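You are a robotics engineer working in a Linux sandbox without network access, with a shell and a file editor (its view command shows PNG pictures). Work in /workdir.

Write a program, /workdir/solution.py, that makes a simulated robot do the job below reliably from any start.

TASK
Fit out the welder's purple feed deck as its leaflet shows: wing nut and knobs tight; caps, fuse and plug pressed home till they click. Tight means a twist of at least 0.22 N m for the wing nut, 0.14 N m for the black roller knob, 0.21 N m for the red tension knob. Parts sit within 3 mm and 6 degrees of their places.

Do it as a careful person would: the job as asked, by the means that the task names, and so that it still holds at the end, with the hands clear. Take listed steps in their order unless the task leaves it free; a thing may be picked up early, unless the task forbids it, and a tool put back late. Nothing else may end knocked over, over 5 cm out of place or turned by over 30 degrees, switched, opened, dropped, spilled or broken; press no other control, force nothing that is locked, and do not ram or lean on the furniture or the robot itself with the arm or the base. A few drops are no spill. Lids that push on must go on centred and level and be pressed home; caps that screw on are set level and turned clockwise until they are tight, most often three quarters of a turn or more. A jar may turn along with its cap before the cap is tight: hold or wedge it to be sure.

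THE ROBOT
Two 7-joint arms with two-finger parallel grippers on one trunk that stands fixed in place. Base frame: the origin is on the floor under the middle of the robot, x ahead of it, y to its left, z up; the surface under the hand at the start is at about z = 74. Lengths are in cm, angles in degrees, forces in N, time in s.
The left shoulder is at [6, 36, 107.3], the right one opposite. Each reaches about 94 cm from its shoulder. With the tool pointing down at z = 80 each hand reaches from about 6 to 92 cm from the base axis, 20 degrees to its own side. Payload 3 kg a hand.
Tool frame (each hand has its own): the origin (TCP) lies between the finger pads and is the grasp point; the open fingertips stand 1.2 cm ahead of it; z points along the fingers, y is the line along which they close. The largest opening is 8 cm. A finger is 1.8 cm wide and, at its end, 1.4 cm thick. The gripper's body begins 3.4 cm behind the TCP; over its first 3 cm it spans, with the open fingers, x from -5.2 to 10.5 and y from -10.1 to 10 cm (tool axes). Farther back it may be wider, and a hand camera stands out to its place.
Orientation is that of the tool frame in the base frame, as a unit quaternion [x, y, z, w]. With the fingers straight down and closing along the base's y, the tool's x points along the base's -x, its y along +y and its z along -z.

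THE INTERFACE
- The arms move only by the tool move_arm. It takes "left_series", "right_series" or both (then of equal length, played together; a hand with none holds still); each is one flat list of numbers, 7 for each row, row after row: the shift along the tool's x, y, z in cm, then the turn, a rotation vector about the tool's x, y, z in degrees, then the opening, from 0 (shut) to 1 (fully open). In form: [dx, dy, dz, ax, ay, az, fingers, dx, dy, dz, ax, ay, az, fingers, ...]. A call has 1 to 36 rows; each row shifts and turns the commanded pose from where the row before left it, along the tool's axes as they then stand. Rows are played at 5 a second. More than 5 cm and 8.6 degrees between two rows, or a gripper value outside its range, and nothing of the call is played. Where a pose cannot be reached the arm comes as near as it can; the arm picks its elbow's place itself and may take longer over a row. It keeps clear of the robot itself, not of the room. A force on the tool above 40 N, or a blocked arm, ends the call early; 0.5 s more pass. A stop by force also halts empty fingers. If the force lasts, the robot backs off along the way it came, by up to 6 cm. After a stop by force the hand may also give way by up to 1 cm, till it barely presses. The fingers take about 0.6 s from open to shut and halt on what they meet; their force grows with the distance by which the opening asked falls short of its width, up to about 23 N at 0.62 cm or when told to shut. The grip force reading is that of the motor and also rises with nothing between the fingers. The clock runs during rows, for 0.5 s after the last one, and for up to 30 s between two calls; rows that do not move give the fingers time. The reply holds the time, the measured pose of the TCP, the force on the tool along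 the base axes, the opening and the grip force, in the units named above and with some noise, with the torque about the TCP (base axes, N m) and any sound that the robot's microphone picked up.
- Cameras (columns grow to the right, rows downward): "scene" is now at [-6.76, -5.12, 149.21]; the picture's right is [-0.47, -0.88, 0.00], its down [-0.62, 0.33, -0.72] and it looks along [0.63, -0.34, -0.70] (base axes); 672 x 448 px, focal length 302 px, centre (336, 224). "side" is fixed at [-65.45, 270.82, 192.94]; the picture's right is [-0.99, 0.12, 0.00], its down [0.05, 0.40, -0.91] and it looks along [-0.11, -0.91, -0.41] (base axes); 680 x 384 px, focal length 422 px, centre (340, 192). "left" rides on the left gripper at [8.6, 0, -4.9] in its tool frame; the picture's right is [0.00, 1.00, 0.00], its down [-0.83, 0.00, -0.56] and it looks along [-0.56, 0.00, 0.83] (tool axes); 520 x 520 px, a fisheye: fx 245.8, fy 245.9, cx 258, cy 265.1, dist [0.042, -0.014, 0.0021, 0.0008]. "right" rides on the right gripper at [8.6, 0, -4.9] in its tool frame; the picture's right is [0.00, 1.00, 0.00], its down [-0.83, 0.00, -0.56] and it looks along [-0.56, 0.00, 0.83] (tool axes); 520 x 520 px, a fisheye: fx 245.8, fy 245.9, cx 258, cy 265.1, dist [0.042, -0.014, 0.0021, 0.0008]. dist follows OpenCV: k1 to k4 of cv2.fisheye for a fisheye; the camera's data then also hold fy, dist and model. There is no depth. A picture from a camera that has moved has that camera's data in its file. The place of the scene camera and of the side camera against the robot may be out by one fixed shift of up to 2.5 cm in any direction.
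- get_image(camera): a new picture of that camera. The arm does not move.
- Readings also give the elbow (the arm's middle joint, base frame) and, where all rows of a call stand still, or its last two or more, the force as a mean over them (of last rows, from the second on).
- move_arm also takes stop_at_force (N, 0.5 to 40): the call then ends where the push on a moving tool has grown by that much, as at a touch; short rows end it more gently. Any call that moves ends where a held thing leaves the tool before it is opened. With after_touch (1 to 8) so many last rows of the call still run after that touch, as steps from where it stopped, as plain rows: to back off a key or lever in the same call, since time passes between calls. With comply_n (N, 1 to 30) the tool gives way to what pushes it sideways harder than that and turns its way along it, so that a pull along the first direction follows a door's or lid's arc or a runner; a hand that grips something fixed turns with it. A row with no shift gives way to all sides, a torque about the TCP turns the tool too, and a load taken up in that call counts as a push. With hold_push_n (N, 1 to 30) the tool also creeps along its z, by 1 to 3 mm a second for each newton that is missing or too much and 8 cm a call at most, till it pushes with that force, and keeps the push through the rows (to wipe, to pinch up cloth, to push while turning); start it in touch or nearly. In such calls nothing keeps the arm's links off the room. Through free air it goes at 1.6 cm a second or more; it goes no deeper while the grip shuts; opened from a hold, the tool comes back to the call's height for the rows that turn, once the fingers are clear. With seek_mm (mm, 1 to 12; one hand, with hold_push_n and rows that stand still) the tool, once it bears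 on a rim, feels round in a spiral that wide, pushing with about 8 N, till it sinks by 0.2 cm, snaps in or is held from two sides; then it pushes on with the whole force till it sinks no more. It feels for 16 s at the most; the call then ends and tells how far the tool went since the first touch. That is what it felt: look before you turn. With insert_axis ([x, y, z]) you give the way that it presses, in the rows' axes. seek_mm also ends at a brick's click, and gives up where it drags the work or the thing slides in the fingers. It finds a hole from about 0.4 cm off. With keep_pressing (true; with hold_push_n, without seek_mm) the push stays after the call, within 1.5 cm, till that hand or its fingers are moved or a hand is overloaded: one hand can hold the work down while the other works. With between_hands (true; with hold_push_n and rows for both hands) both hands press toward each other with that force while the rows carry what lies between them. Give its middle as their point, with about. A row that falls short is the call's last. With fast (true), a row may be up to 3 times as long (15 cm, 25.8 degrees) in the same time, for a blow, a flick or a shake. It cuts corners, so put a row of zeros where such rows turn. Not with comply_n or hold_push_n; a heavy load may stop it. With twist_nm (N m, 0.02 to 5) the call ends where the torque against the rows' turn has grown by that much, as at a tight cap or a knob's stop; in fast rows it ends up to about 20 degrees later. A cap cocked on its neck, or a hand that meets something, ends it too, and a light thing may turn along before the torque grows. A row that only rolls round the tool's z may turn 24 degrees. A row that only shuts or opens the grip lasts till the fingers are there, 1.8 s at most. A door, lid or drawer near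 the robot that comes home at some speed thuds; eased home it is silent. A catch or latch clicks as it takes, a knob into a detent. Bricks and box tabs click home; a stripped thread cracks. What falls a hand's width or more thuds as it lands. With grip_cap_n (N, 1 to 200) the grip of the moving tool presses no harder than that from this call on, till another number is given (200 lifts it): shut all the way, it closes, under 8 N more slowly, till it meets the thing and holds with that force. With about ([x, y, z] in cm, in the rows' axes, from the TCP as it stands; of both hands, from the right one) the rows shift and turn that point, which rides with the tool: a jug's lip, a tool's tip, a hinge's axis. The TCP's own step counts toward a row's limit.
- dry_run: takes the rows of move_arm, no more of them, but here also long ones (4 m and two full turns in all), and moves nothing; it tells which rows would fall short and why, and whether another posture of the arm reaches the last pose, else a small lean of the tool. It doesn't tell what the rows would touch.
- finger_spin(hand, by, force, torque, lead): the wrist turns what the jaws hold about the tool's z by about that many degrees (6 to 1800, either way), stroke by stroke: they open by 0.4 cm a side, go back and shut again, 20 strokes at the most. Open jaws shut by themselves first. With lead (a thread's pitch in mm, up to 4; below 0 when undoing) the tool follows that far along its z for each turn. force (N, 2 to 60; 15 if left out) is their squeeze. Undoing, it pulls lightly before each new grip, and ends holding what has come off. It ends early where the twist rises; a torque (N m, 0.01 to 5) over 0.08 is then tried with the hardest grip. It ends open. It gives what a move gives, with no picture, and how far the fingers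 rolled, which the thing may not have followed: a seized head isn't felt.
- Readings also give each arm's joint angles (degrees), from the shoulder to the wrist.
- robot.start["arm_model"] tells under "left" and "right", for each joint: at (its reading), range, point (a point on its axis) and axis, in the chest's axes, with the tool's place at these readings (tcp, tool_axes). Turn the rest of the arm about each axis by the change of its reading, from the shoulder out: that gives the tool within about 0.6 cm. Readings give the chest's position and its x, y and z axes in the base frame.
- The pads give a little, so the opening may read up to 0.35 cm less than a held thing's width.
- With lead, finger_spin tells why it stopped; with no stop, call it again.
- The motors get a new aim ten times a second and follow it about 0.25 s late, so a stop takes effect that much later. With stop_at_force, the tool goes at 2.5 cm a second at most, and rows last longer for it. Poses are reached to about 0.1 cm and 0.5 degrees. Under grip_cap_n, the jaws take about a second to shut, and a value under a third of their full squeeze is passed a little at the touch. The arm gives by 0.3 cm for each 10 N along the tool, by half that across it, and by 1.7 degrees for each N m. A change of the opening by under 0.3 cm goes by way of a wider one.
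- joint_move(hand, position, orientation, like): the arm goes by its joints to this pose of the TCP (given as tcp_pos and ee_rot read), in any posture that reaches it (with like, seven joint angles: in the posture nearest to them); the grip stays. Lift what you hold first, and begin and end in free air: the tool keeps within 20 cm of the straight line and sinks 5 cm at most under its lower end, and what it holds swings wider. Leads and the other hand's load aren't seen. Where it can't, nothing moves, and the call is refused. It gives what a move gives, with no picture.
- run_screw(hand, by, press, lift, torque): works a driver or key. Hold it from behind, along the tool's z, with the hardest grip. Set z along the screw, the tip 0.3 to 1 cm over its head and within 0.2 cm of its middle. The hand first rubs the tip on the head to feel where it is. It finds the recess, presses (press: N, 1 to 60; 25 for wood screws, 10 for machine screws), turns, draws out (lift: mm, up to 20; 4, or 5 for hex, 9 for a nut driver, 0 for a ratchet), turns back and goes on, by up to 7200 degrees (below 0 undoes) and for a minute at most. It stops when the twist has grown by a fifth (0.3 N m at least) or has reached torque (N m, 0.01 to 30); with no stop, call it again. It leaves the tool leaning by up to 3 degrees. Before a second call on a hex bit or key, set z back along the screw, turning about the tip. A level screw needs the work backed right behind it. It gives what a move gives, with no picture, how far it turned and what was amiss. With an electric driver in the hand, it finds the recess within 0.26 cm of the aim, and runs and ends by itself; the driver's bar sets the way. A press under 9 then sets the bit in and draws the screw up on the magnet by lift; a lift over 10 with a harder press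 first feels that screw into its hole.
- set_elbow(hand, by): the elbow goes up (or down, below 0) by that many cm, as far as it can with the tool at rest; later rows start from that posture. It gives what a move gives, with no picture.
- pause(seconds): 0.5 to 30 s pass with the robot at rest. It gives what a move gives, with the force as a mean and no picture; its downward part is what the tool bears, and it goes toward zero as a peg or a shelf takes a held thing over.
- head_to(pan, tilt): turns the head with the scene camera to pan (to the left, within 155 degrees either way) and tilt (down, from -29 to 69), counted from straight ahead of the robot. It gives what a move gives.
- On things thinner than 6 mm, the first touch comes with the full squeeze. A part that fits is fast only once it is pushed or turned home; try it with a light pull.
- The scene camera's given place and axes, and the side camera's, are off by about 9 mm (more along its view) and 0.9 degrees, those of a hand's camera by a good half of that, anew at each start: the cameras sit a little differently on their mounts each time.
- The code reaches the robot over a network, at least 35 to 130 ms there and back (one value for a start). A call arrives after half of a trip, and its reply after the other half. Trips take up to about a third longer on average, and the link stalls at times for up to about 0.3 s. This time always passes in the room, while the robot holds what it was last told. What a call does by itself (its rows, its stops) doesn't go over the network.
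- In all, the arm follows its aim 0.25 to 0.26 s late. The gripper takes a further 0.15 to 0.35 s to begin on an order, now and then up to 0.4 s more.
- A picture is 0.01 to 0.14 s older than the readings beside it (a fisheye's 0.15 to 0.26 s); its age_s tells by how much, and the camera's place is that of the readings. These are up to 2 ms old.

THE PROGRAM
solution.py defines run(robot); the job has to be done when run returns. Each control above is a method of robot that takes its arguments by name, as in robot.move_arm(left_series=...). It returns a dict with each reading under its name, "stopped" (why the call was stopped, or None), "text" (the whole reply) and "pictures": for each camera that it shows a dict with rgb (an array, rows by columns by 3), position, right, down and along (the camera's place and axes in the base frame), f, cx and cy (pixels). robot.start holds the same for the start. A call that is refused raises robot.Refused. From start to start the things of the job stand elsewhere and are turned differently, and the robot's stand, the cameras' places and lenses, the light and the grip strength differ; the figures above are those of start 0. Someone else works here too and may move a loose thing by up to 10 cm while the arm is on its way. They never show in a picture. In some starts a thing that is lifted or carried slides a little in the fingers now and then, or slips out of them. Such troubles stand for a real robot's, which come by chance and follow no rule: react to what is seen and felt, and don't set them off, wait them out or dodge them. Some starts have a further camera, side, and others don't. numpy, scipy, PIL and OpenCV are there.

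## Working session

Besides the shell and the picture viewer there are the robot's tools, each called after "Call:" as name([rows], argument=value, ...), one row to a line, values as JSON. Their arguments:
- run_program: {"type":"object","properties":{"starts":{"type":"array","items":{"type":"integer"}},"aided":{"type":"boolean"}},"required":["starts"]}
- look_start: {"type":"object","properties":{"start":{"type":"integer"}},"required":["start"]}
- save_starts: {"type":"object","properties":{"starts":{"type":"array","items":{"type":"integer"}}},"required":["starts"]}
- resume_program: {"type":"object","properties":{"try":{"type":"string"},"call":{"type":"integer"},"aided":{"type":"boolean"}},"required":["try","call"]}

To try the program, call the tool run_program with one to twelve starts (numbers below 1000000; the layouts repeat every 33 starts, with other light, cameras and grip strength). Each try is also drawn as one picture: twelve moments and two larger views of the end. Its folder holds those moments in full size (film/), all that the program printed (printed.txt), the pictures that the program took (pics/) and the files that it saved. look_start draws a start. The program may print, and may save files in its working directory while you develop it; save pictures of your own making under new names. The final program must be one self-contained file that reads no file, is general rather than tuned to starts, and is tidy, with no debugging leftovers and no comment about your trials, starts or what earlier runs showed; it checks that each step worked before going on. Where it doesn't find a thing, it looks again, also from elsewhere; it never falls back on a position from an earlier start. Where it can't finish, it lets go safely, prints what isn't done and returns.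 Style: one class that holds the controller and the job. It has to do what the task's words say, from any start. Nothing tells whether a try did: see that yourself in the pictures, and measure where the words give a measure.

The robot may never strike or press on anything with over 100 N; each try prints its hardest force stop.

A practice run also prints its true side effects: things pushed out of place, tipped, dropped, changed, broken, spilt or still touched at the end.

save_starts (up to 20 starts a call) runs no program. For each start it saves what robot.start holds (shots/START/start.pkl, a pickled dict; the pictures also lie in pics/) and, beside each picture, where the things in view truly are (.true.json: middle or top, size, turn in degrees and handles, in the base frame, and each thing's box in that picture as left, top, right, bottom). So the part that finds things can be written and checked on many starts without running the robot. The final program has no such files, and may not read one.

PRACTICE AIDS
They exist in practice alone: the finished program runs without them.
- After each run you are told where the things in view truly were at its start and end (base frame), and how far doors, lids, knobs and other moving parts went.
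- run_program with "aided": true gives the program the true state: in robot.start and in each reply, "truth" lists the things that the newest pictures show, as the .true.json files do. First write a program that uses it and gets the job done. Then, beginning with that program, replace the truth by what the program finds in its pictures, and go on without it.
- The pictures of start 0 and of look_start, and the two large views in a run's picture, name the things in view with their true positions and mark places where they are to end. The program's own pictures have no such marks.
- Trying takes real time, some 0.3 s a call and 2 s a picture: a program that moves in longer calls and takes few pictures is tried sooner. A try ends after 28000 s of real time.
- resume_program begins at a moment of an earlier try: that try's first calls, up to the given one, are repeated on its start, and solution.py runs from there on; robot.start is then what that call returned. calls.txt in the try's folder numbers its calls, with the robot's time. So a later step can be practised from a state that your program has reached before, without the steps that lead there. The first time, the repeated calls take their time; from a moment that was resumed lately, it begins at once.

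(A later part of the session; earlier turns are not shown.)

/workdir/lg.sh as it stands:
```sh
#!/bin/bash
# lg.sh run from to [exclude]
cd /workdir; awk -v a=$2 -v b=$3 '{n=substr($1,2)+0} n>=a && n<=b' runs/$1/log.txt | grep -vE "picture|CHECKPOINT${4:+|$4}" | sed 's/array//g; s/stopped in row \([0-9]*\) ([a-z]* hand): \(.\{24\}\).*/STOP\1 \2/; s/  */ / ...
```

```bash
cd /workdir && cat src/49_class.py src/50_motion.py src/80_job.py
```

```text
class Trouble(Exception):
    """A step did not work as planned."""


class Failure(Exception):
    """The job cannot go on."""


class FeedDeckFitter:
    """Controls the two arms and fits out the feed deck."""

    def __init__(self, robot):
        self.robot = robot
        self.state = robot.start
        chest = shift(*self.state["chest position"])
        chest[:3, :3] = Rotation.from_matrix(np.transpose(self.state["chest axes"])).as_matrix()
        self.chain = {hand: read_chain(self.state["arm_model"][hand], chest, SIDE[hand]) for hand in HANDS}
        self.offset = {hand: np.zeros(3) for hand in HANDS}
        self.aim = {hand: self.pose(hand) for hand in HANDS}
        self.opening = dict.fromkeys(HANDS, FULL_OPENING)
        self.mount = {hand: np.zeros(6) for hand in HANDS}
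        self.held = dict.fromkeys(HANDS)
        self.things = {}
        self.last_seen = {}
        self.laid = {}
        self.mounted = []
        self.spurned = []
        self.heard = []
        self.bumps = 0
        self.balance = dict.fromkeys(HANDS)
        self.parked = set()
        self.resting = {}
        for hand in HANDS:
            self.note_rest(hand)

    # ---- Readings and calls ----

    def pose(self, hand):
        pose = shift(*self.state[hand + "_tcp_pos"] + self.offset[hand])
        pose[:3, :3] = Rotation.from_quat(self.state[hand + "_ee_rot"]).as_matrix()
        return pose

    def joints(self, hand):
        return np.array(self.state[hand + "_joint angles"], float)

    def width(self, hand):
        return self.state[hand + "_width"]

    def force(self, hand):
        return np.array(self.state.get(hand + "_mean force", self.state[hand + "_contact_force"]), float)

    def call(self, hand, control, /, **arguments):
        """Uses a control that leaves the hand's aim where the hand ends. Returns why it stopped."""
        self.state = getattr(self.robot, control)(**arguments)
        self.aim[hand] = self.pose(hand)
        self.heard += re.findall("heard: .*(?:snap|click)", self.state["text"])
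        held = self.held[hand]
        if held is not None and (self.width(hand) < 0.4 * held["width"] or "left the tool" in (self.state["stopped"] or "")):
            self.last_seen[held["name"]] = carry(self.held_pose(hand), PARTS[held["name"]]["middle"])
            self.held[hand] = None
            self.tell(hand, "DROP")  #dev
            self.set_fingers(hand, held["width"] + 0.6)
            raise Trouble(f"the {held['name']} slipped out of the fingers")
        return self.state["stopped"]

    def play(self, hand, poses, rest=0, **options):
        """Leads the hand's aim through the poses, a row for each. Returns why it stopped."""
        poses = list(poses)
        poses += [poses[-1] if poses else self.aim[hand]] * rest
        for first in range(0, len(poses), 36):
            aim, series = self.aim[hand], []
            for pose in poses[first:first + 36]:
                row = inverse(aim) @ pose
                series += [*row[:3, 3], *rotation_vector(row), self.opening[hand] / FULL_OPENING]
                aim = pose
            stopped = self.call(hand, "move_arm", **{hand + "_series": [round(float(v), 5) for v in series]}, **options)
            if stopped:
                return stopped
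            distance, angle = gap(aim, self.aim[hand])
            if distance > 1.5 or angle > 8:
                return "it fell short"
            if "hold_push_n" not in options:
                self.aim[hand] = aim
        return None

    def slide(self, hand, goal, step=2.0, rest=0, **options):
        return self.play(hand, way_poses(self.aim[hand], goal, step=step), rest, **options)

    def move_by(self, hand, offset, step=1.0, rest=0, **options):
        start, along = self.aim[hand], unit(offset)
        stopped = self.slide(hand, shift(*offset) @ start, step, rest, **options)
        if "row's line" in (stopped or ""):
            self.aim[hand] = shift(*along * (along @ (self.pose(hand) - start)[:3, 3])) @ start
        return stopped

    def feel(self, hand, way, force):
        """Moves slowly along the way till the hand meets something. Returns whether it did."""
        return bool(self.move_by(hand, way, step=0.13, stop_at_force=force))

    def set_fingers(self, hand, opening, **options):
        self.opening[hand] = float(np.clip(opening, 0, FULL_OPENING))
        return self.play(hand, [], rest=3, **options)

    def settle(self, hand, goal, within=0.04):
        """Works off the play in the joints till the measured pose is the goal."""
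        for _ in range(8):
            error = goal @ inverse(self.pose(hand))
            offset, twist = goal[:3, 3] - self.pose(hand)[:3, 3], rotation_vector(error)
            if np.linalg.norm(offset * [1, 1, 0.4]) < within and np.linalg.norm(twist) < 0.6:
                break
            aim = shift(*(self.aim[hand][:3, 3] + 0.7 * offset)) @ turn(*0.6 * twist) \
                @ shift(*-self.aim[hand][:3, 3]) @ self.aim[hand]
            if self.slide(hand, aim):
                break

    # ---- Keeping clear of things ----

    def add_thing(self, name, solids, pose):
        corners = carry(pose, np.vstack([piece["corners"] for piece in solids]))
        self.things[name] = {"solids": solids, "pose": pose, "low": corners.min(0), "high": corners.max(0)}

    def slack(self, points, ignore=()):
        """Least room that the points (x, y, z, radius) have, up to 3 cm."""
        least = 3.0
        centres, radii = points[:, :3], points[:, 3]
        low, high = centres - radii[:, None] - least, centres + radii[:, None] + least
        lowest, highest = low.min(0), high.max(0)
        for name, thing in self.things.items():
            if name in ignore or (thing["low"] > highest).any() or (thing["high"] < lowest).any():
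                continue
            near = ((low < thing["high"]) & (high > thing["low"])).all(1)
            if near.any():
                least = min(least, (clearance(thing["solids"], thing["pose"], centres[near]) - radii[near]).min())
        return least

    def hand_slack(self, pose, opening, ignore=(), load=None):
        points = hand_points(opening)
        if load is not None:
            points = np.vstack([points, load])
        return self.slack(placed(pose, points), ignore)

    def arm_slack(self, hand, joints, pose):
        """Room between this arm and the things, and between it and the other arm at its rest."""
        arm = arm_points(self.chain[hand], joints)
        mine, theirs = np.vstack([arm, placed(pose, HAND_BALLS)]), self.resting[OTHER[hand]]
        apart = np.linalg.norm(mine[:, None, :3] - theirs[:, :3], axis=2) - mine[:, 3:] - theirs[:, 3]
        return min(self.slack(arm), apart.min() - 2.0)

    def note_rest(self, hand):
        self.resting[hand] = np.vstack([arm_points(self.chain[hand], self.joints(hand)), placed(self.pose(hand), HAND_BALLS)])

    def trace(self, hand, joints, poses, margin=0.0):
        """The postures of an arm that is led through the poses, up to where it would fail, be strained more or lose its margin."""
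        postures = [joints]
        for pose in poses:
            joints = solve_joints(self.chain[hand], joints, pose)
            if joints is None or np.abs(joints - postures[-1]).max() > 25 or strain(joints) > strain(postures[0]) + 4:
                break
            slack = self.arm_slack(hand, joints, pose)
            if slack < margin:
                break
            postures.append(joints)
            margin = max(margin, min(slack - 0.3, 0.0))
        return postures

    def can_follow(self, hand, joints, poses):
        return len(self.trace(hand, joints, poses)) > len(poses)

    def postures(self, hand, pose):
        """Yields postures that reach the pose and keep clear, the plainest first."""
        chain, side = self.chain[hand], SIDE[hand]
        if too_far(chain, pose):
            return
        bearing = bearing_of(chain, pose)
        roll = wrap(side * (split_turn(pose)[1] - bearing) + 45) - 45
        far = np.hypot(*wrist_reach(chain, pose)[:2])
        joints = np.array([-side * bearing, far - 40, 0, 215 - 1.7 * far, 0, 55, roll])
        cramped = []
        for swivel in (0, 20, 40, 60, -20, -40):
            found = solve_joints(chain, joints, pose, -side * swivel, rounds=30)
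            slack = -1 if found is None or strain(found) else self.arm_slack(hand, found, pose)
            if slack >= ARM_MARGIN:
                yield found
            elif slack >= 0:
                cramped.append(found)
        yield from cramped

    def can_repose(self, hand, start, end):
        """Whether the arm can go from one posture to another by its joints, with the tool staying near the straight way."""
        first, last = (forward(self.chain[hand], joints)[3] for joints in (start, end))
        a, b, least = first[:3, 3], last[:3, 3], min(-0.5, self.arm_slack(hand, start, first))
        for share in np.linspace(0.07, 0.93, 5 + int(np.abs(end - start).max() / 15 + np.linalg.norm(b - a) / 3)):
            between = start + share * (end - start)
            tool = forward(self.chain[hand], between)[3]
            if tool[2, 3] < min(a[2], b[2]) - 4 or np.linalg.norm(tool[:3, 3] - a - share * (b - a)) > 17 \
                    or self.arm_slack(hand, between, tool) < least or self.room(hand, tool) < 1.2:
                return False
        return True

    def reposing(self, hand, start, end, splits=2):
        """The postures through which such a move leads, split up if need be; empty if there is no way."""
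        if self.can_repose(hand, start, end):
            return [end]
        chain = self.chain[hand]
        halfway = blend(forward(chain, start)[3], forward(chain, end)[3], 0.5)
        between = solve_joints(chain, (start + end) / 2, halfway, rounds=20) if splits else None
        if between is None or strain(between) > max(strain(start), 10) or self.arm_slack(hand, between, halfway) < 0:
            return []
        first = self.reposing(hand, start, between, splits - 1)
        second = first and self.reposing(hand, between, end, splits - 1)
        return second and first + second

    def room(self, hand, pose):
        """Room of the hand as it is now, with what it holds, at this pose."""
        return self.hand_slack(pose, self.width(hand), load=self.load(hand))

    def ways(self, hand, start, goal):
        """Yields the corners before and after the leg on which the hand turns, the shortest way first.
        With each bump into something the low ways are given up."""
        def raised(pose, height):
            return shift(z=max(0.0, TABLE + height - pose[2, 3])) @ pose

        def at_ease(pose):
            chain, bearing = self.chain[hand], bearing_of(self.chain[hand], pose)
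            inward = np.clip(bearing, *sorted((-8 * SIDE[hand], -50 * SIDE[hand])))
            place = carry(shift(*chain["points"][0][:2], TABLE) @ turn(z=inward), [48, 0, 25])
            return tool_pose(place, split_turn(pose)[1] + inward - bearing)

        if not self.bumps:
            yield [start], [goal]
        for height in (9, 13, 18, 24)[self.bumps:]:
            if self.bumps or TABLE + height > min(start[2, 3], goal[2, 3]):
                yield [start, raised(start, height)], [raised(goal, height), goal]
        for height in (0, 13, 20):
            yield [start, raised(start, height), at_ease(start)], [at_ease(goal), raised(goal, height), goal]

    def plans(self, hand, goal, then):
        """Yields plans that lead to the goal in a posture from which the arm can go on through the poses of then:
        the rows before the moves by the joints, the postures to which those lead, and the poses from there on."""
        def rows(corners, laps=0):
            legs = [way_poses(a, b, laps) for a, b in zip(corners, corners[1:]) if laps or max(gap(a, b)) > 0.01]
            return [pose for leg in legs for pose in leg + leg[-1:]]

        def free(poses):
            for a, b in zip(poses, poses[1:]):
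                for pose in way_poses(a, b, step=1.5):
                    need = min(1.2, *(room + 0.15 * np.hypot(*(pose - end)[:2, 3]) - 0.1 for end, room in ends))
                    if self.room(hand, pose) < need:
                        return False
            return True

        chain, start, now = self.chain[hand], self.aim[hand], self.joints(hand)
        ends = [(pose, self.room(hand, pose)) for pose in (start, goal)]
        finals = [joints for joints in self.postures(hand, goal) if self.can_follow(hand, joints, then)]
        if not finals or ends[1][1] < 0:
            return
        margin = min(self.arm_slack(hand, now, start), max(0.3, self.arm_slack(hand, finals[0], goal))) - 0.3
        leaps = []
        for margin in (min(margin, ARM_MARGIN), min(margin, 0.0)):
            drifting = []
            for before, after in self.ways(hand, start, goal):
                swing = SIDE[hand] * (finals[0][6] - now[6]) + bearing_of(chain, after[0]) - bearing_of(chain, before[-1])
                laps = round((swing - wrap(split_turn(after[0])[1] - split_turn(before[-1])[1])) / 360)
                poses = [start, *rows(before), *rows([before[-1], after[0]], laps), *rows(after)]
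                if not free(poses):
                    continue
                corner, landing = len(rows(before)), len(poses) - 1 - len(rows(after))
                onward = self.trace(hand, now, poses[1:], margin)
                direct = len(onward) == len(poses) and self.can_follow(hand, onward[-1], then)
                for final in finals[:3]:
                    drift = np.linalg.norm(forward(chain, final)[1][3] - forward(chain, onward[-1])[1][3])
                    if direct and drift < 9:
                        yield poses[1:], [], [goal]
                    elif direct and drift < 18:
                        drifting.append((poses[1:], [], [goal]))
                    wanted = dict(zip(range(len(poses))[::-1], self.trace(hand, final, poses[-2::-1], margin)))
                    shared = sorted((index for index in wanted if index < len(onward)), key=lambda index: abs(index - corner))
                    index = next((index for index in shared[::4] if self.can_repose(hand, onward[index], wanted[index])), None)
                    if index is not None:
                        yield poses[1:index + 1], [wanted[index]], poses[index:]
                        break
                    first, last = min(corner, len(onward) - 1), max(landing, min(wanted))
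                    leaps.append((poses[1:first + 1], onward[first], wanted[last], poses[last:]))
                    leaps += [(poses[1:index + 1], onward[index], wanted[index], poses[index:]) for index in shared[:1]]
            yield from drifting
        for first, joints, posture, second in leaps[::-1]:
            postures = self.reposing(hand, joints, posture)
            if postures:
                yield first, postures, second

    def has_failed(self, tool):
        """Whether the hand has met with trouble at about this pose."""
        return any(gap(tool, other)[0] < 0.6 and gap(tool, other)[1] < 14 for other in self.spurned)

    def go(self, hand, goal, then=()):
        """Takes the hand through free air to the goal. Returns False if there is no way."""
        self.park(OTHER[hand])
        return self.travel(hand, goal, then)

    def park(self, hand):
        """Takes the hand out of the other one's way."""
        if hand not in self.parked:
            if not any(self.travel(hand, tool_pose(place, yaw)) for place in PARKING[hand] for yaw in (0, -60 * SIDE[hand])):
                raise Trouble(f"the {hand} arm finds no way to its rest")
            self.parked.add(hand)
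            self.note_rest(hand)

    def repose(self, hand, postures, landing):
        """Goes by the joints through the postures, the last of which has the tool at landing. Returns why it stopped."""
        for posture in postures:
            pose = shift(*-self.offset[hand]) @ (landing if posture is postures[-1] else forward(self.chain[hand], posture)[3])
            stopped = self.call(hand, "joint_move", hand=hand, position=pose[:3, 3].tolist(), like=posture.tolist(),
                                orientation=Rotation.from_matrix(pose[:3, :3]).as_quat().tolist())
            if stopped:
                return stopped
        return None

    def travel(self, hand, goal, then=()):
        refused = []
        for _ in range(5):
            plans = (plan for plan in self.plans(hand, goal, then)
                     if not any(np.abs(posture - other).max() < 10 for posture in plan[1][-1:] for other in refused))
            first, postures, (landing, *second) = next(plans, (None, [], [None]))
            if first is None:
                break
            self.parked.discard(hand)
            if len(postures) > 1 or postures and gap(landing, ([self.aim[hand]] + first)[-1])[0] > 2:  #dev
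                self.note("LEAP", self.joints(hand), postures, landing[:3, 3])  #dev
            try:
                stopped = self.play(hand, first) or self.repose(hand, postures, landing) or self.play(hand, second)
            except self.robot.Refused as refusal:  #refused
                self.note("REFUSED", self.joints(hand), postures, refusal)  #dev
                refused += postures[-1:]
                continue
            if stopped:
                self.bumps += 1
                self.spurned.append(goal)
                raise Trouble(f"the {hand} arm was stopped on its way ({stopped})")
            return True
        return False

    # ---- The job ----

    def in_the_way(self, name):
        """A grasp for one of the loose parts that keep the hands from this one; None if it is not they that do."""
        middle = carry(self.things[name]["pose"], PARTS[name]["middle"])[None]
        away = {other: clearance(self.things[other]["solids"], self.things[other]["pose"], middle)[0]
                for other in PARTS if other in self.things and other not in (name, "spool", *self.mounted)}
        near = {other: self.things.pop(other) for other in sorted(away, key=away.get) if away[other] < 5 + PARTS[name]["radius"]}
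        helps = near and self.any_grasp(name)
        self.things.update(near)
        return next(filter(None, map(self.any_grasp, near)), None) if helps else None

    def fetch(self, name):
        """Gets the part into a hand from which it can go onto the deck, if need be by first moving it,
        or what stands in its way, elsewhere. Returns that hand; None if the part is found on its seat."""
        for _ in range(8):
            if name not in self.things:
                self.search(name)
            if self.above_seat(name) < 0.25 and PARTS[name]["fixing"] != "screw":
                return None
            grasp = self.direct_grasp(name)
            if grasp is not None:
                self.take(grasp)
                return grasp["hand"]
            grasp = self.any_grasp(name) or self.in_the_way(name)
            if grasp is not None:
                self.take(grasp)
                self.set_down(grasp["hand"])
                self.search(grasp["name"])
            elif not self.drag(name):
                self.lose(name)
                self.spurned.clear()
                raise Trouble(f"no hand gets round the {name}")
        raise Trouble(f"the {name} cannot be brought upright")

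    def fit(self, name):
        spec = PARTS[name]
        hand = self.fetch(name)
        self.heard.clear()
        if hand is None:
            hand = "right"
        elif spec["fixing"] == "screw":
            self.screw(hand, self.insert(hand))
        else:
            self.let_go(hand, self.insert(hand))
        if spec["fixing"] == "click":
            self.press(hand, name)
        self.inspect(hand, name)
        self.mounted.append(name)

    def free_hands(self):
        """Takes the hands up and away from things, and empties them."""
        for hand in HANDS:
            for _ in range(3):
                if self.room(hand, self.aim[hand]) < 1.5:
                    self.move_by(hand, 2 * UP, stop_at_force=10)
            if self.held[hand] is not None:
                self.set_down(hand)

    def persist(self, step, *arguments, attempts=8):
        """Does a step, and after a trouble begins it anew."""
        self.bumps = 0
        for attempt in range(attempts):
            try:
                if attempt:
                    self.free_hands()
                return step(*arguments)
            except (Trouble, self.robot.Refused) as trouble:
                self.note("TROUBLE", trouble)  #dev
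                print(f"Trying again: {trouble}.")
        raise Failure("the troubles do not end")

    def withdraw(self):
        self.free_hands()
        for hand in HANDS:
            self.park(hand)

    def run(self):
        try:
            if "deck" not in self.things:  #dev
                self.find_parts(self.persist(self.survey, attempts=3))  #dedent
                self.checkpoint("surveyed")  #dev
            for name in PARTS:
                if name in self.mounted:  #dev
                    continue  #dev
                self.persist(self.fit, name)
                self.checkpoint(name)  #dev
        except Failure as failure:
            self.note("FAILURE", failure)  #dev
            print(f"Giving up: {failure}.")
        try:
            self.persist(self.withdraw, attempts=3)
        except Failure:
            print("The hands could not be taken to their rest.")
        left = [name for name in PARTS if name not in self.mounted]
        print("Not done: " + ", ".join(left) + "." if left else "All parts are fitted.")
```

```bash
cd /workdir && cat src/60_handling.py src/30_shapes.py
```

```text
    # ---- Choosing how to hold a part ----

    def load(self, hand):
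        """Points, in the tool's frame, of what the hand holds."""
        if self.held[hand] is None:
            return None
        points = carry(self.held[hand]["seat"], PARTS[self.held[hand]["name"]]["corners"])
        return np.c_[points, np.full(len(points), 0.05)]

    def in_reach(self, hand, pose):
        return next(self.postures(hand, pose), None) is not None

    def grasp_options(self, name, ranges):
        """Ways to take the part where it stands, the plainest first. With a skew or roll the fingers turn it as they shut."""
        spec, pose = PARTS[name], self.things[name]["pose"]
        step, leans, asides, skews, rolls = ranges
        floor, options = self.things[name]["low"][2] + 0.08, {}
        for (rank, hold), spin in itertools.product(enumerate(spec["grips"]), np.arange(0, 360, spec["period"] or step)):
            frame = pose @ turn(z=spin) @ hold["frame"]
            slope = np.degrees(np.arcsin(np.clip(frame[2, 1], -1, 1)))
            if abs(slope) > 25 or name == "spool" and frame[2, 0] < 0.85:
                continue
            middle, deep = frame[:3, 3], frame[2, 3] - 0.7
            levelled = turn_at(middle, *slope * unit(np.cross(UP, frame[:3, 1]))) @ pose
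            for tips, flip, lean, aside, skew, roll in itertools.product(
                    {deep, max(deep, floor)}, (-90, 90), leans, asides, skews if hold["length"] else (0,), rolls):
                yaw, (slant, askew, aslope) = yaw_of(frame @ turn(z=90)) + flip, np.radians(np.abs([lean, skew, roll]))
                height = tips + FINGERTIP * np.cos(slant) + 0.9 * np.sin(slant) - middle[2]
                within = tool_pose((aside, 0, height), 0, lean)
                tool = shift(*middle) @ turn(z=yaw + skew) @ turn(x=roll) @ within
                span = hold["width"] * np.cos(askew) + hold["length"] * np.sin(askew) + 2.0 * np.sin(aslope + np.radians(abs(slope)))
                options.setdefault((*np.round(tool[:3].ravel(), 2), rank), {
                    "name": name, "tool": shift(z=bool(roll) * max(0.0, floor - tips + (span / 2 + 1.7) * np.sin(aslope))) @ tool,
                    "seat": inverse(shift(*middle) @ turn(z=yaw) @ within) @ levelled, "width": hold["width"], "span": span,
                    "lean": lean, "turns": bool(skew or roll or abs(slope) > 5), "plain": not (lean or aside or skew or roll or rank),
                    "cost": abs(lean) + 3 * (lean > 0) + 14 * abs(aside) + 2 * abs(skew) + 3 * abs(roll) + 2 * abs(slope) + abs(wrap(yaw)) / 30
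                    + 25 * min(rank, 3) * (spec["period"] != 90) + 15 * (tips > deep + 0.2) + 40 * (1 - frame[2, 0]) * (name == "spool")})
        return sorted(options.values(), key=lambda option: option["cost"])

    def can_take(self, hand, grasp):
        """Whether the hand gets round the part and away with it; notes the opening that it needs."""
        tool, part_itself = grasp["tool"], (grasp["name"],)
        if self.held[hand] or too_far(self.chain[hand], tool) or self.has_failed(tool):
            return False
        way = [shift(z=height) @ tool for height in (0, 1, 2.5, HOVER)]
        for spare, need in ((1.2, 0.4), (0.6, 0.15)):
            grasp["opening"], grasp["tight"] = grasp["span"] + spare, need < 0.4
            if all(self.hand_slack(shift(z=need) @ pose, grasp["opening"], part_itself) >= need and
                   self.hand_slack(pose, grasp["opening"]) >= 0 for pose in way):
                return self.hand_slack(tool, grasp["span"] + 0.3, part_itself if grasp["turns"] else ()) >= 0 \
                    and self.in_reach(hand, tool) and self.in_reach(hand, way[-1])
        return False

    def seatings(self, hand, grasp):
        """Yields ways to bring the held part to its place, the lowest and roomiest first: its pose on the deck,
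        the tool's pose, and how far above that the fingers have to let go."""
        spec, screwed = PARTS[grasp["name"]], PARTS[grasp["name"]]["fixing"] == "screw"
        level = grasp["name"] == "spool"
        opening, backs = (FULL_OPENING, (0, WITHDRAWAL / 2, WITHDRAWAL)) if level else (grasp["width"] + 0.5, (0,))
        found = []
        for yaw, over in itertools.product(range(0, 360, 15 if screwed else spec["period"] or 15),
                                           (np.eye(4), shift(z=spec["height"]) @ turn(y=180))[:1 + spec["two_sided"]]):
            place = spec["seat"] @ turn(z=yaw) @ over
            tool = self.on_deck() @ place @ inverse(grasp["seat"])
            if tool[2, 2] > (0.1 if level else -0.99 if screwed else -0.4) or too_far(self.chain[hand], tool):
                continue
            short, room = spec["travel"] + 0.4, 0.0
            for lower in np.r_[np.arange(spec["travel"] + 0.2, 0.05, -0.25), 0.0]:
                slack = min(self.hand_slack(shift(z=lower) @ tool @ shift(z=-back), opening, (grasp["name"],)) for back in backs)
                if slack < 0.06 + 0.2 * level:
                    break
                short, room = lower, slack
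            if short <= (0 if screwed else spec["travel"] - 0.5):
                found.append({"place": place, "tool": tool, "short": short, "cost": 4 * short - 3 * min(room, 0.6)
                              + abs(wrap(split_turn(tool)[1] - 10 - screwed * STROKE / 2)) / 60})
        for seating in sorted(found, key=lambda seating: seating["cost"]):
            if self.in_reach(hand, shift(z=seating["short"]) @ seating["tool"]):
                yield seating

    def righting(self, grasp):
        """The tool's pose over the origin that sets the held part down as upright as the table allows,
        and the tilt that is left."""
        spec, points = PARTS[grasp["name"]], hand_points(grasp["width"] + 0.7)
        best = None, 180.0
        for lean in sorted(grasp["lean"] + np.arange(-120, 121, 2.5), key=abs):
            tool = tool_pose((0, 0, 0), 0, lean)
            pose = tool @ grasp["seat"]
            if abs(lean) < 65 and off_upright(spec, pose) < best[1] - 1:
                tool = shift(*-pose[:2, 3], -carry(pose, spec["corners"])[:, 2].min()) @ tool
                if (carry(tool, points[:, :3])[:, 2] > points[:, 3] - 0.01).all():
                    best = tool, off_upright(spec, pose)
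        return best

    def direct_grasp(self, name):
        """The best grasp from which the part goes straight onto the deck; None if there is none."""
        spec, best, tried = PARTS[name], None, {}
        for grasp, hand in itertools.product(self.grasp_options(name, GRASP_RANGES[0]), HANDS):
            cost = grasp["cost"] + 40 * (hand == "left") * (name != "spool")
            key = hand, *np.round(grasp["seat"][:3, 0 if spec["period"] else 2:], 1).ravel()
            if best and cost > best["cost"] or len(tried) > (15 if best else 70) or tried.get(key, True) is None \
                    or spec["fixing"] == "screw" and not grasp["plain"] or not self.can_take(hand, grasp):
                continue
            if key not in tried:
                tried[key] = next((seating["short"] for seating in self.seatings(hand, grasp)), None)
            if tried[key] is not None:
                cost += 8 * grasp["tight"] + 10 * min(tried[key], 1.0) + tried[key]
                if best is None or cost < best["cost"]:
                    best = dict(grasp, hand=hand, cost=cost)
        return best

    def any_grasp(self, name):
        """A grasp that gets the part away from where it is, and rights it as far as may be; or None."""
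        for ranges in GRASP_RANGES:
            options = self.grasp_options(name, ranges)
            if off_upright(PARTS[name], self.things[name]["pose"]) > 10:
                options.sort(key=lambda grasp: grasp["cost"] + 3 * self.righting(grasp)[1])
            for grasp, hand in itertools.product(options, HANDS):
                if self.can_take(hand, grasp):
                    return dict(grasp, hand=hand)
        return None


# ---- The things of the job. Each frame has its origin under the thing's middle, z up. ----

TABLE = 74.0
DECK_TOP = 4.0
TABLE_FRONT = -36.5
SPINDLE, PIVOT, STUD, SHAFT = (0.5, 8.2), (2.8, -2.5), (2.8, -12.5), (-1.2, -7.5)
INLET, OUTLET, FUSE, PLUG = (0.3, -3.6), (0.3, -11.4), (-6.4, -3.8), (-6.4, -10.4)

DECK = [
    solid(rectangle(16.4, 28.4), 0, DECK_TOP, drawn="top", spacing=0.6),
    solid(rectangle(16.8, 28.8), 0, DECK_TOP - 0.3, drawn=""),
    solid(rectangle(8.2, 13.2, 0.5, -7.4), DECK_TOP, 5.2, spacing=0.35,
          holes=[rectangle(1.36, 2.06, *INLET), rectangle(1.36, 2.06, *OUTLET)]),
    solid(rectangle(3.0, 11.4, -6.4, -7.5), DECK_TOP, 5.4, spacing=0.35,
          holes=[rectangle(1.26, 1.66, *FUSE), circle(0.21, -6.4, -9.45), circle(0.21, -6.4, -11.35)]),
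    solid(circle(1.5, *SPINDLE), DECK_TOP, 5.8, spacing=0.3),
    solid(circle(0.73, *SPINDLE), 5.8, 12.15, drawn="sides", spacing=0.3),
    solid(circle(0.4, *SPINDLE), 12.15, 13.15, drawn="top sides"),
    solid(circle(0.5, *PIVOT), 5.2, 7.0, drawn="top sides"),
    solid(circle(0.4, *STUD), 5.2, 6.9, drawn="top sides"),
    solid(circle(0.9, *SHAFT), 5.2, 5.95, drawn="top sides"),
    solid(rectangle(1.0, 1.0, *SHAFT), 5.95, 7.05, drawn="top sides"),
    solid(circle(0.28, *SHAFT), 7.05, 7.8, drawn="top sides"),
    *(solid(circle(0.27, x, y), DECK_TOP - 0.1, DECK_TOP + 0.02, drawn="top")
      for x in (-7.4, 7.4) for y in (-13.4, 0.0, 13.4))]

CRADLE = [
    solid(rectangle(12.4, 15.5), 0, 0.6, drawn="top", spacing=0.4),
    solid(rectangle(1.8, 13.5, -3.4, 0.0), 0.6, 1.3, spacing=0.4),
    *(solid(rectangle(6.0, 0.8, 2.9, y), 0.6, 1.4, drawn="") for y in (-3.7, 2.9)),
    *(solid(circle(0.3, x, y), 0.55, 0.65, drawn="top") for x in (-5.4, 5.4) for y in (-6.95, 6.95))]


def ring(radius, height, bore, low=0.0, **options):
    return solid(circle(radius), low, height, [circle(bore)], **options)


def mouth(radius):
    """The rim of a bore in a part's underside."""
    return solid(circle(radius), 0.0, 0.01, drawn="foot")


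def grip(width, z, yaw=0.0, x=0.0, y=0.0, roll=0.0, length=0.0):
    """A place to pinch a part. The fingers close along the y of its frame; length is that of flat faces."""
    return {"width": width, "length": length, "frame": shift(x, y, z) @ turn(z=yaw) @ turn(x=roll)}


def shape(solids, hue, period):
    """A thing to look for. Its first solid has the hue; it looks the same after a turn by period (0: round)."""
    corners = np.vstack([piece["corners"] for piece in solids])
    return {"solids": solids, "hue": np.array(hue, np.float32), "period": period, "corners": corners,
            "height": corners[:, 2].max(), "middle": (corners.min(0) + corners.max(0)) / 2,
            "radius": np.hypot(*corners[:, :2].T).max()}


def part(solids, hue, period, grips, place, seat, entry, fixing="loose", yaw=0.0, torque=0.0, pitch=0.125, clear=0.0,
         two_sided=False):
    """Going onto the deck at place, a part's foot meets the post or socket at the height entry and ends at the height
    seat. One that is screwed on needs the torque, and the fingers pass round it with the opening clear."""
    return dict(shape(solids, hue, period), grips=grips, seat=shift(*place, seat) @ turn(z=yaw), travel=entry - seat,
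                fixing=fixing, torque=torque, pitch=pitch, clear=clear, two_sided=two_sided)


def resting_poses(spec):
    """The poses in which a part can lie on a level surface, its middle over the origin; the upright one first."""
    weights = [cv2.contourArea(np.float32(piece["outline"])) * (piece["high"] - piece["low"]) for piece in spec["solids"]]
    centre = np.average([piece["middle"] for piece in spec["solids"]], 0, weights)
    faces, poses = ConvexHull(spec["corners"]).equations, {}
    for *normal, offset in sorted(faces, key=lambda face: (round(face[2], 2), -face[0])):
        depth = -np.dot(normal, centre) - offset
        steady = normal[2] < -0.99 or depth < -3.1 * (faces @ [*centre, 1]).max()
        if steady and (faces @ [*(centre + depth * np.array(normal)), 1]).max() < 1e-3:
            slope, bearing = np.degrees([np.arccos(-normal[2]), np.arctan2(normal[1], normal[0])])
            bearing *= 1 < slope < 179 and spec["period"] > 0
            pose = turn(y=slope) @ turn(z=-bearing)
            key = (round((min(slope, 180 - slope) if spec["two_sided"] else slope) / 10),
                   round(abs(wrap(bearing, spec["period"] or 1)) / 45))
            poses.setdefault(key, shift(*-carry(pose, spec["middle"])[:2], -carry(pose, spec["corners"])[:, 2].min()) @ pose)
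    return list(poses.values())


def off_upright(spec, pose):
    """By how many degrees a part is from standing as it has to."""
    return min(tilt_of(pose), 180 - tilt_of(pose)) if spec["two_sided"] else tilt_of(pose)


WING = [[0.75, 0.2], [1.46, 0.48], [2.28, 1.58], [2.1, 2.36], [1.41, 2.34], [0.75, 1.16]]
GUIDE = [solid(rectangle(2.0, 1.3), 0, 3.3), solid(circle(0.3), -1.68, 1.68, frame=shift(z=2.68) @ turn(y=90))]
GUIDE_GRIPS = [grip(1.3, 2.7, length=2.4), grip(2.0, 1.3, 90), grip(3.36, 2.68, 90)]
PIN = (1.6, -7.5)

GREY = (0.01, -0.01)

# In the order of the leaflet.
PARTS = {
    "brake washer": part([ring(1.98, 0.4, 0.8)], (0.63, 0.08), 0, [grip(4.0, 0.4)], SPINDLE, 5.8, 12.15, two_sided=True),
    "spool": part([solid(circle(4.1), 1.8, 2.6, drawn=""), solid(circle(4.2), 0.28, 4.12, drawn="sides"),
                   ring(4.95, 0.28, 0.85, spacing=0.3), ring(4.95, 4.4, 0.85, low=4.12, spacing=0.3),
                   *(ring(radius, 4.41, 0.85, low=-0.01, drawn="top foot", spacing=0.3) for radius in (4.0, 2.0))],
                  (0.45, 0.42), 0, [grip(4.4, 2.2, x=3.2, roll=90)], SPINDLE, 6.2, 12.15),
    "spool washer": part([ring(1.78, 0.38, 0.8)], GREY, 0, [grip(3.6, 0.4)], SPINDLE, 10.6, 12.15, two_sided=True),
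    "collar": part([ring(1.2, 1.36, 0.8)], GREY, 0, [grip(2.4, 1.05)], SPINDLE, 11.0, 12.15, two_sided=True),
    "wing nut": part([ring(0.83, 1.14, 0.44, low=0.27, drawn="top sides"), solid(circle(1.08), 0, 0.27, drawn="top"),
                      *(solid(WING, -0.24, 0.24, frame=turn(z=angle) @ turn(x=90)) for angle in (0, 180))],
                     GREY, 180, [grip(1.66, 1.27), grip(4.5, 1.7, 90)], SPINDLE, 12.4, 13.15, "screw", torque=0.22, clear=5.6),
    "drive roller": part([solid(circle(1.5), 0, 1.18, [rectangle(1.07, 1.07)])], GREY, 90,
                         [grip(3.0, 0.85, yaw) for yaw in range(0, 90, 15)], SHAFT, 6.0, 7.05, two_sided=True),
    "black knob": part([ring(1.27, 1.8, 0.32, low=0.55), solid(circle(0.7), 0, 0.55), mouth(0.32)], GREY, 0,
                       [grip(2.6, 1.15)], SHAFT, 7.2, 7.8, "screw", torque=0.14, pitch=0.1),
    "inlet guide": part(GUIDE, (0.03, 0.03), 180, GUIDE_GRIPS, INLET, 4.0, 5.2, yaw=90),
    "outlet guide": part(GUIDE, (0.28, 0.7), 180, GUIDE_GRIPS, OUTLET, 4.0, 5.2, yaw=90),
    "pressure arm": part([solid(rectangle(12.2, 2.0), 0, 1.0, [circle(0.54, -5.0), circle(0.44, 5.0)], spacing=0.25),
                          solid(rectangle(2.38, 1.12, 0, -1.54), 0, 1.0),
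                          solid(circle(0.4, 0, -1.2), 1.0, 2.65, drawn="top sides")], GREY, 360,
                         [grip(0.8, 1.85, 90, y=-1.2), grip(3.1, 0.8, y=-0.55, length=2.0),
                          *(grip(2.0, 0.8, x=x, length=2.0) for x in (-3.0, 3.0)),
                          *(grip(0.8, 1.85, yaw, y=-1.2) for yaw in range(-75, 76, 15))], (2.8, -7.5), 5.2, 7.0, yaw=-90),
    "idler bearing": part([ring(1.2, 0.79, 0.43), ring(0.99, 0.8, 0.64, low=0.78, drawn="top")], GREY, 0,
                          [grip(2.4, 0.8)], PIN, 6.2, 7.9, two_sided=True),
    "green cap": part([solid(circle(0.85), 0, 1.28), mouth(0.53)], (-0.5, 0.47), 0,
                      [grip(1.7, 0.95)], PIVOT, 6.25, 7.0, "click"),
    "yellow cap": part([solid(circle(0.7), 0, 1.28), mouth(0.43)], (0.21, 1.05), 0,
                       [grip(1.4, 0.95)], PIN, 7.05, 7.9, "click"),
    "red knob": part([ring(1.37, 2.6, 0.43, low=0.5), solid(circle(0.8), 0, 0.5), mouth(0.43)], (0.97, 0.11), 0,
                     [grip(2.8, 2.0)], STUD, 6.2, 6.9, "screw", torque=0.21),
    "fuse": part([solid(rectangle(1.6, 1.2), 0, 1.6, drawn=""), solid(rectangle(1.6, 1.2), 0, 2.7),
                  solid(rectangle(1.2, 0.8), 2.7, 2.71, drawn="top")], (0.62, 0.92), 180,
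                 [grip(1.2, 2.2, length=1.6), grip(1.6, 2.2, 90, length=1.2)], FUSE, 4.0, 5.4, "click", yaw=90),
    "plug": part([solid(rectangle(3.16, 1.33), 1.3, 3.54),
                  *(solid(circle(0.17, x), 0, 1.3, drawn="foot sides") for x in (-0.95, 0.95))], (-0.67, 0.0), 180,
                 [grip(1.4, 2.6, length=3.2), grip(3.2, 2.6, 90)], PLUG, 4.25, 5.55, "click", yaw=90)}

LEAFLET = [solid(rectangle(32.2, 42.2, 16.1), -0.4, 0, frame=shift(z=0.5) @ turn(y=-57), drawn="top", spacing=1.0),
           solid([[0, 0], [20, 0], [17.5, 27]], -21.1, 21.1, frame=turn(x=90), drawn="")]
HOLDER = shape([solid(rectangle(2.8, 4.8), 0, 1.5, [circle(0.26, 0, y) for y in (-0.95, 0.95)])], (0.19, 0.29), 180)
```

```bash
cd /workdir && ls runs data; cat exp/dev.py exp/quiet.py exp/drop.py exp/r6.py; ./lg.sh 032_start7 690 750
```

```text
data:
027_start14
027_start15
027_start16
027_start17
027_start19
027_start5
029_start20
029_start21
029_start22
029_start23
029_start24
029_start25
031_start0
031_start1
031_start26
031_start27
031_start28
031_start30
031_start31
031_start32
032_start10
032_start11
032_start12
032_start2
032_start3
032_start4
032_start6
032_start7
032_start8
032_start9
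cases
hues.pkl

runs:
029_start20
029_start21
029_start22
029_start23
029_start24
029_start25
030_start24
031_start0
031_start1
031_start26
031_start27
031_start28
031_start30
031_start31
031_start32
032_start10
032_start11
032_start12
032_start2
032_start3
032_start4
032_start6
032_start7
032_start8
032_start9

    def note(self, *words, view=None, hand=None, level=0):
        if level: return
        import pickle
        if not hasattr(self, "logfile"):
            self.logfile = open("log.txt", "w"); self.shots = []
            np.set_printoptions(precision=2, suppress=True, linewidth=200)
        if view is not None:
            held = self.held[hand] and dict(self.held[hand])
            self.shots.append(dict(hand=hand, tool=view["tool"], nominal=shift(*-self.offset[hand])@view["nominal"], opening=self.width(hand), time=self.state["time"], held=held,
                                   things={n: t["pose"] for n, t in self.things.items()}, truth=getattr(self.robot, "truth", None) and dict(self.robot.truth)))
            words = ("picture", len(self.shots) - 1, hand, view["tool"][:3, 3], "yaw", split_turn(view["tool"])[1], "tip", np.linalg.norm(split_turn(view["tool"])[0]))
            pickle.dump(dict(shots=self.shots, mount=self.mount, offset=self.offset, balance=self.balance, things={n: t["pose"] for n, t in self.things.items()}), open("log.pkl", "wb"))
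        self.logfile.write(f"[{getattr(self.robot, 'count', 0)}] {self.state['time']:.1f} " + " ".join(f"{w:.2f}" if isinstance(w, (float, np.floating)) else str(w) for w in words) + "\n"); self.logfile.flush()

    def checkpoint(self, tag):
        import pickle
        keep = {k: v for k, v in self.__dict__.items() if k not in ("robot", "state", "logfile", "shots")}
        pickle.dump((self.robot.count, keep, self.state, self.robot.truth), open(f"ck_{tag}.pkl".replace(" ", "_"), "wb"))
        self.note("CHECKPOINT", tag)

    @classmethod
    def resumed(cls, robot, path):
        import pickle
        self = cls.__new__(cls)
        self.robot = Spy(robot)
        self.robot.count, keep, self.state, self.robot.truth = pickle.load(open(path, "rb"))
        self.last_seen = {}; self.laid = {}; self.mounted = []; self.spurned = []; self.heard = []; self.bumps = 0
        self.__dict__.update(keep)
        for t in self.things.values():
            for p in t["solids"]: p["middle"] = p["corners"].mean(0); p["size"] = np.linalg.norm(p["corners"] - p["middle"], axis=1).max() + .2
        return self

    def tell(self, hand, *words):
        s = self.state
        self.note(*words, "| at", (inverse(self.on_deck()) @ self.pose(hand))[:3, 3], "yaw", split_turn(self.pose(hand))[1], "F", self.force(hand), "T", np.array(s[hand + "_ft_torque"]), "w", float(self.width(hand)),
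                  float(s[hand + "_finger_force"]), s.get("stopped"), s.get("sound", ""))

    def true(self, name):
        t = self.robot.truth.get({v: k for k, v in NAMES.items()}[name])
        return t and (carry(inverse(self.on_deck()), [*t["centre"][:2], t["foot_top_z"][0]]), t["yaw"], t["tilt"])

    def true_miss(self, name, pose):
        t = self.robot.truth.get({v: k for k, v in NAMES.items()}[name])
        return t and (np.array(t["centre"]) - carry(pose, PARTS[name]["middle"]), t["tilt"])


NAMES={'brake washer':'brake washer','blue wire spool':'spool','spool washer':'spool washer','spool collar':'collar','drive roller':'drive roller','inlet guide':'inlet guide','outlet guide':'outlet guide','pressure arm':'pressure arm','idler bearing':'idler bearing','wing nut':'wing nut','black roller knob':'black knob','yellow bearing cap':'yellow cap','green pivot cap':'green cap','red tension knob':'red knob','orange fuse':'fuse','polarity plug':'plug'}


def true_pose(t):
    n=NAMES[t['name']]; p=shift(*t['centre'][:2],t['foot_top_z'][0])@turn(z=t['yaw'])
    if n=='spool' and t['tilt']>45: p=shift(*t['centre'])@turn(y=-90)@shift(z=-2.2)
    if n=='pressure arm': p=p@shift(y=.55)
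    return p


class Spy:
    def __init__(self, robot):
        self.inner, self.count, self.truth, self.Refused, self.start = robot, 0, {}, robot.Refused, robot.start
        self.keep(robot.start); self.file = open("replies.txt", "w")

    def keep(self, reply):
        for t in reply.get("truth") or []:
            self.truth[t["name"]] = t

    def __getattr__(self, name):
        def call(**arguments):
            self.count += 1
            reply = getattr(self.inner, name)(**arguments)
            self.keep(reply)
            extra = [l for l in reply["text"].split("\n") if not l.startswith(("left_", "right_", "chest", "head", "time"))]
            self.file.write(f"[{self.count}] {name} { {k: (len(v) // 7 if 'series' in k else v) for k, v in arguments.items() if k not in ('like', 'orientation', 'position')} } {' '.join(extra)[:400] if name != 'get_image' else ''}\n"); self.file.flush()
            return reply
        return call

    def spy(self, hand, name):
        pass

    take0 = take
    def take(self, grasp):
        self.take0(grasp)
        hand, name = grasp["hand"], grasp["name"]
        if not hasattr(self, "rng"):
            self.rng = np.random.default_rng(int(abs(self.on_deck()[0, 3]) * 1000)); self.dropped = set()
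        if name in self.dropped: return
        self.dropped.add(name)
        mode = self.rng.choice(["none", "plain", "tilt", "way"], p=[.45, .2, .15, .2])
        if mode == "none" or name == "spool" and mode == "tilt": return
        if mode == "tilt":
            a = self.rng.uniform(0, 6.28); p = self.aim[hand][:3, 3]
            g = shift(*p + UP) @ turn(25 * np.cos(a), 25 * np.sin(a)) @ shift(*-p) @ self.aim[hand]
            if self.room(hand, g) > 1: self.go(hand, g)
        if mode == "way":
            s = next(self.seatings(hand, self.held[hand]), None)
            if s:
                top = shift(z=PARTS[name]["travel"] + 1.5) @ s["tool"]; share = self.rng.uniform(.15, .9)
                for up in (0, 2, 4, 6, 9, 12):
                    g = shift(z=up) @ blend(self.aim[hand], top, share)
                    if self.room(hand, g) > 1.2 and self.go(hand, g): break
        self.last_seen[name] = carry(self.held_pose(hand), PARTS[name]["middle"]); self.held[hand] = None
        self.set_fingers(hand, self.width(hand) + 1.0); self.play(hand, [], rest=4)
        self.tell(hand, "TESTDROP", name, mode)
        raise Trouble("test drop")

    def run(self):
        needs = {"spool": "brake washer", "spool washer": "spool", "collar": "spool washer", "wing nut": "collar", "black knob": "drive roller", "idler bearing": "pressure arm",
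                 "green cap": "pressure arm", "yellow cap": "idler bearing", "red knob": "pressure arm"}
        if "deck" not in self.things:
            self.find_parts(self.persist(self.survey, attempts=3)); self.checkpoint("surveyed")
        for name in PARTS:
            if name in self.mounted or name in needs and needs[name] not in self.mounted: continue
            try:
                self.persist(self.fit, name, attempts=5); self.checkpoint(name)
            except Failure as failure:
                self.note("FAILURE", name, failure, self.true(name)); print("FAILED", name, failure)
                try: self.free_hands()
                except Trouble: return
        self.persist(self.withdraw, attempts=3)


def run(robot):
    FeedDeckFitter(Spy(robot)).run()
[693] 1160.5 press 0.03 ['heard: snap'] | at [1.57 -7.55 9.56] yaw 15.40 F [-0.2 0.2 1.5] T [0.03 0.04 0.01] w 0.01 24.60 STOP18 the force on the tool ch
[696] 1162.9 DONE yellow cap -0.02 0.96 (([0.04, -0.01, 0.]), 0)
[696] 1162.9 TAKE red knob right lean 0 yaw -0.01 opening 4.00 turns False
[700] 1168.2 refit red knob [-5.61 -23.86 -0.01] moved 0.05 yaw -0.01 share 0.89 miss (([0.05, -0.05, -0.]), 0)
[705] 1176.2 shut [0. 0. -0.01] | at [-5.61 -23.87 2.47] yaw 0.11 F [-0.1 -0.21 0.01] T [0. 0.01 0.02] w 2.68 31.30
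[707] 1177.0 hold red knob moved [-0.01 -0. -0.01] [-0. 0. -0.] share 0.87 true-held (([0.05, -0.03, 0.01]), 0)
[709] 1184.6 seating 0.00 134.99
[711] 1185.4 hold red knob moved [0.03 0.01 -0.06] [-0.04 0.74 0.] share 0.54 true-held (([-0.03, 0. , -0.01]), 0)
[711] 1185.4 deck seen off [-0.03 0.01] -0.15 0.76
[713] 1187.7 over [-0.02 0.06 1.03] | at [2.77 -12.55 9.72] yaw 134.61 F [0.4 0.6 0.5] T [-0.14 0.09 0.] w 2.65 31.20 STOP1 the force on the tool pa
[714] 1188.8 down True height 1.03 of 0.70 | at [2.77 -12.55 9.72] yaw 134.61 F [-0.3 0.4 -0.6] T [-0.07 0.09 0.] w 2.65 31.10 STOP3 the force on the tool ch
[723] 1195.8 over [-0.02 0.05 1.03] | at [2.79 -12.55 9.72] yaw 134.87 F [-22.1 -4.8 6.] T [-0.11 0.31 -0.01] w 2.65 31.50
[724] 1197.0 down True height 1.03 of 0.70 | at [2.79 -12.55 9.72] yaw 134.82 F [-1.7 -0.7 0.9] T [0.03 -0.04 -0.01] w 2.65 31.30 STOP2 the force on the tool ch
[732] 1203.4 over [-0.02 0.04 1.03] | at [2.79 -12.54 9.72] yaw 134.97 F [-13.9 -15.6 3.3] T [-0.32 0.2 -0.04] w 2.65 30.70
[733] 1204.6 down True height 1.03 of 0.70 | at [2.79 -12.55 9.72] yaw 134.97 F [-0.5 -2.3 0.1] T [0.02 0.03 0.05] w 2.65 31.10 STOP3 the force on the tool ch
[742] 1211.5 over [0.12 -0.01 1.09] | at [2.71 -12.4 9.78] yaw 134.97 F [0.4 -13.6 2.3] T [-0.26 0.02 0.01] w 2.65 30.60
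[743] 1212.8 down True height 1.10 of 0.70 | at [2.7 -12.42 9.79] yaw 134.97 F [0. -0.5 -0.5] T [-0.03 0.02 -0.02] w 2.65 30.70 STOP3 the force on the tool ch
```

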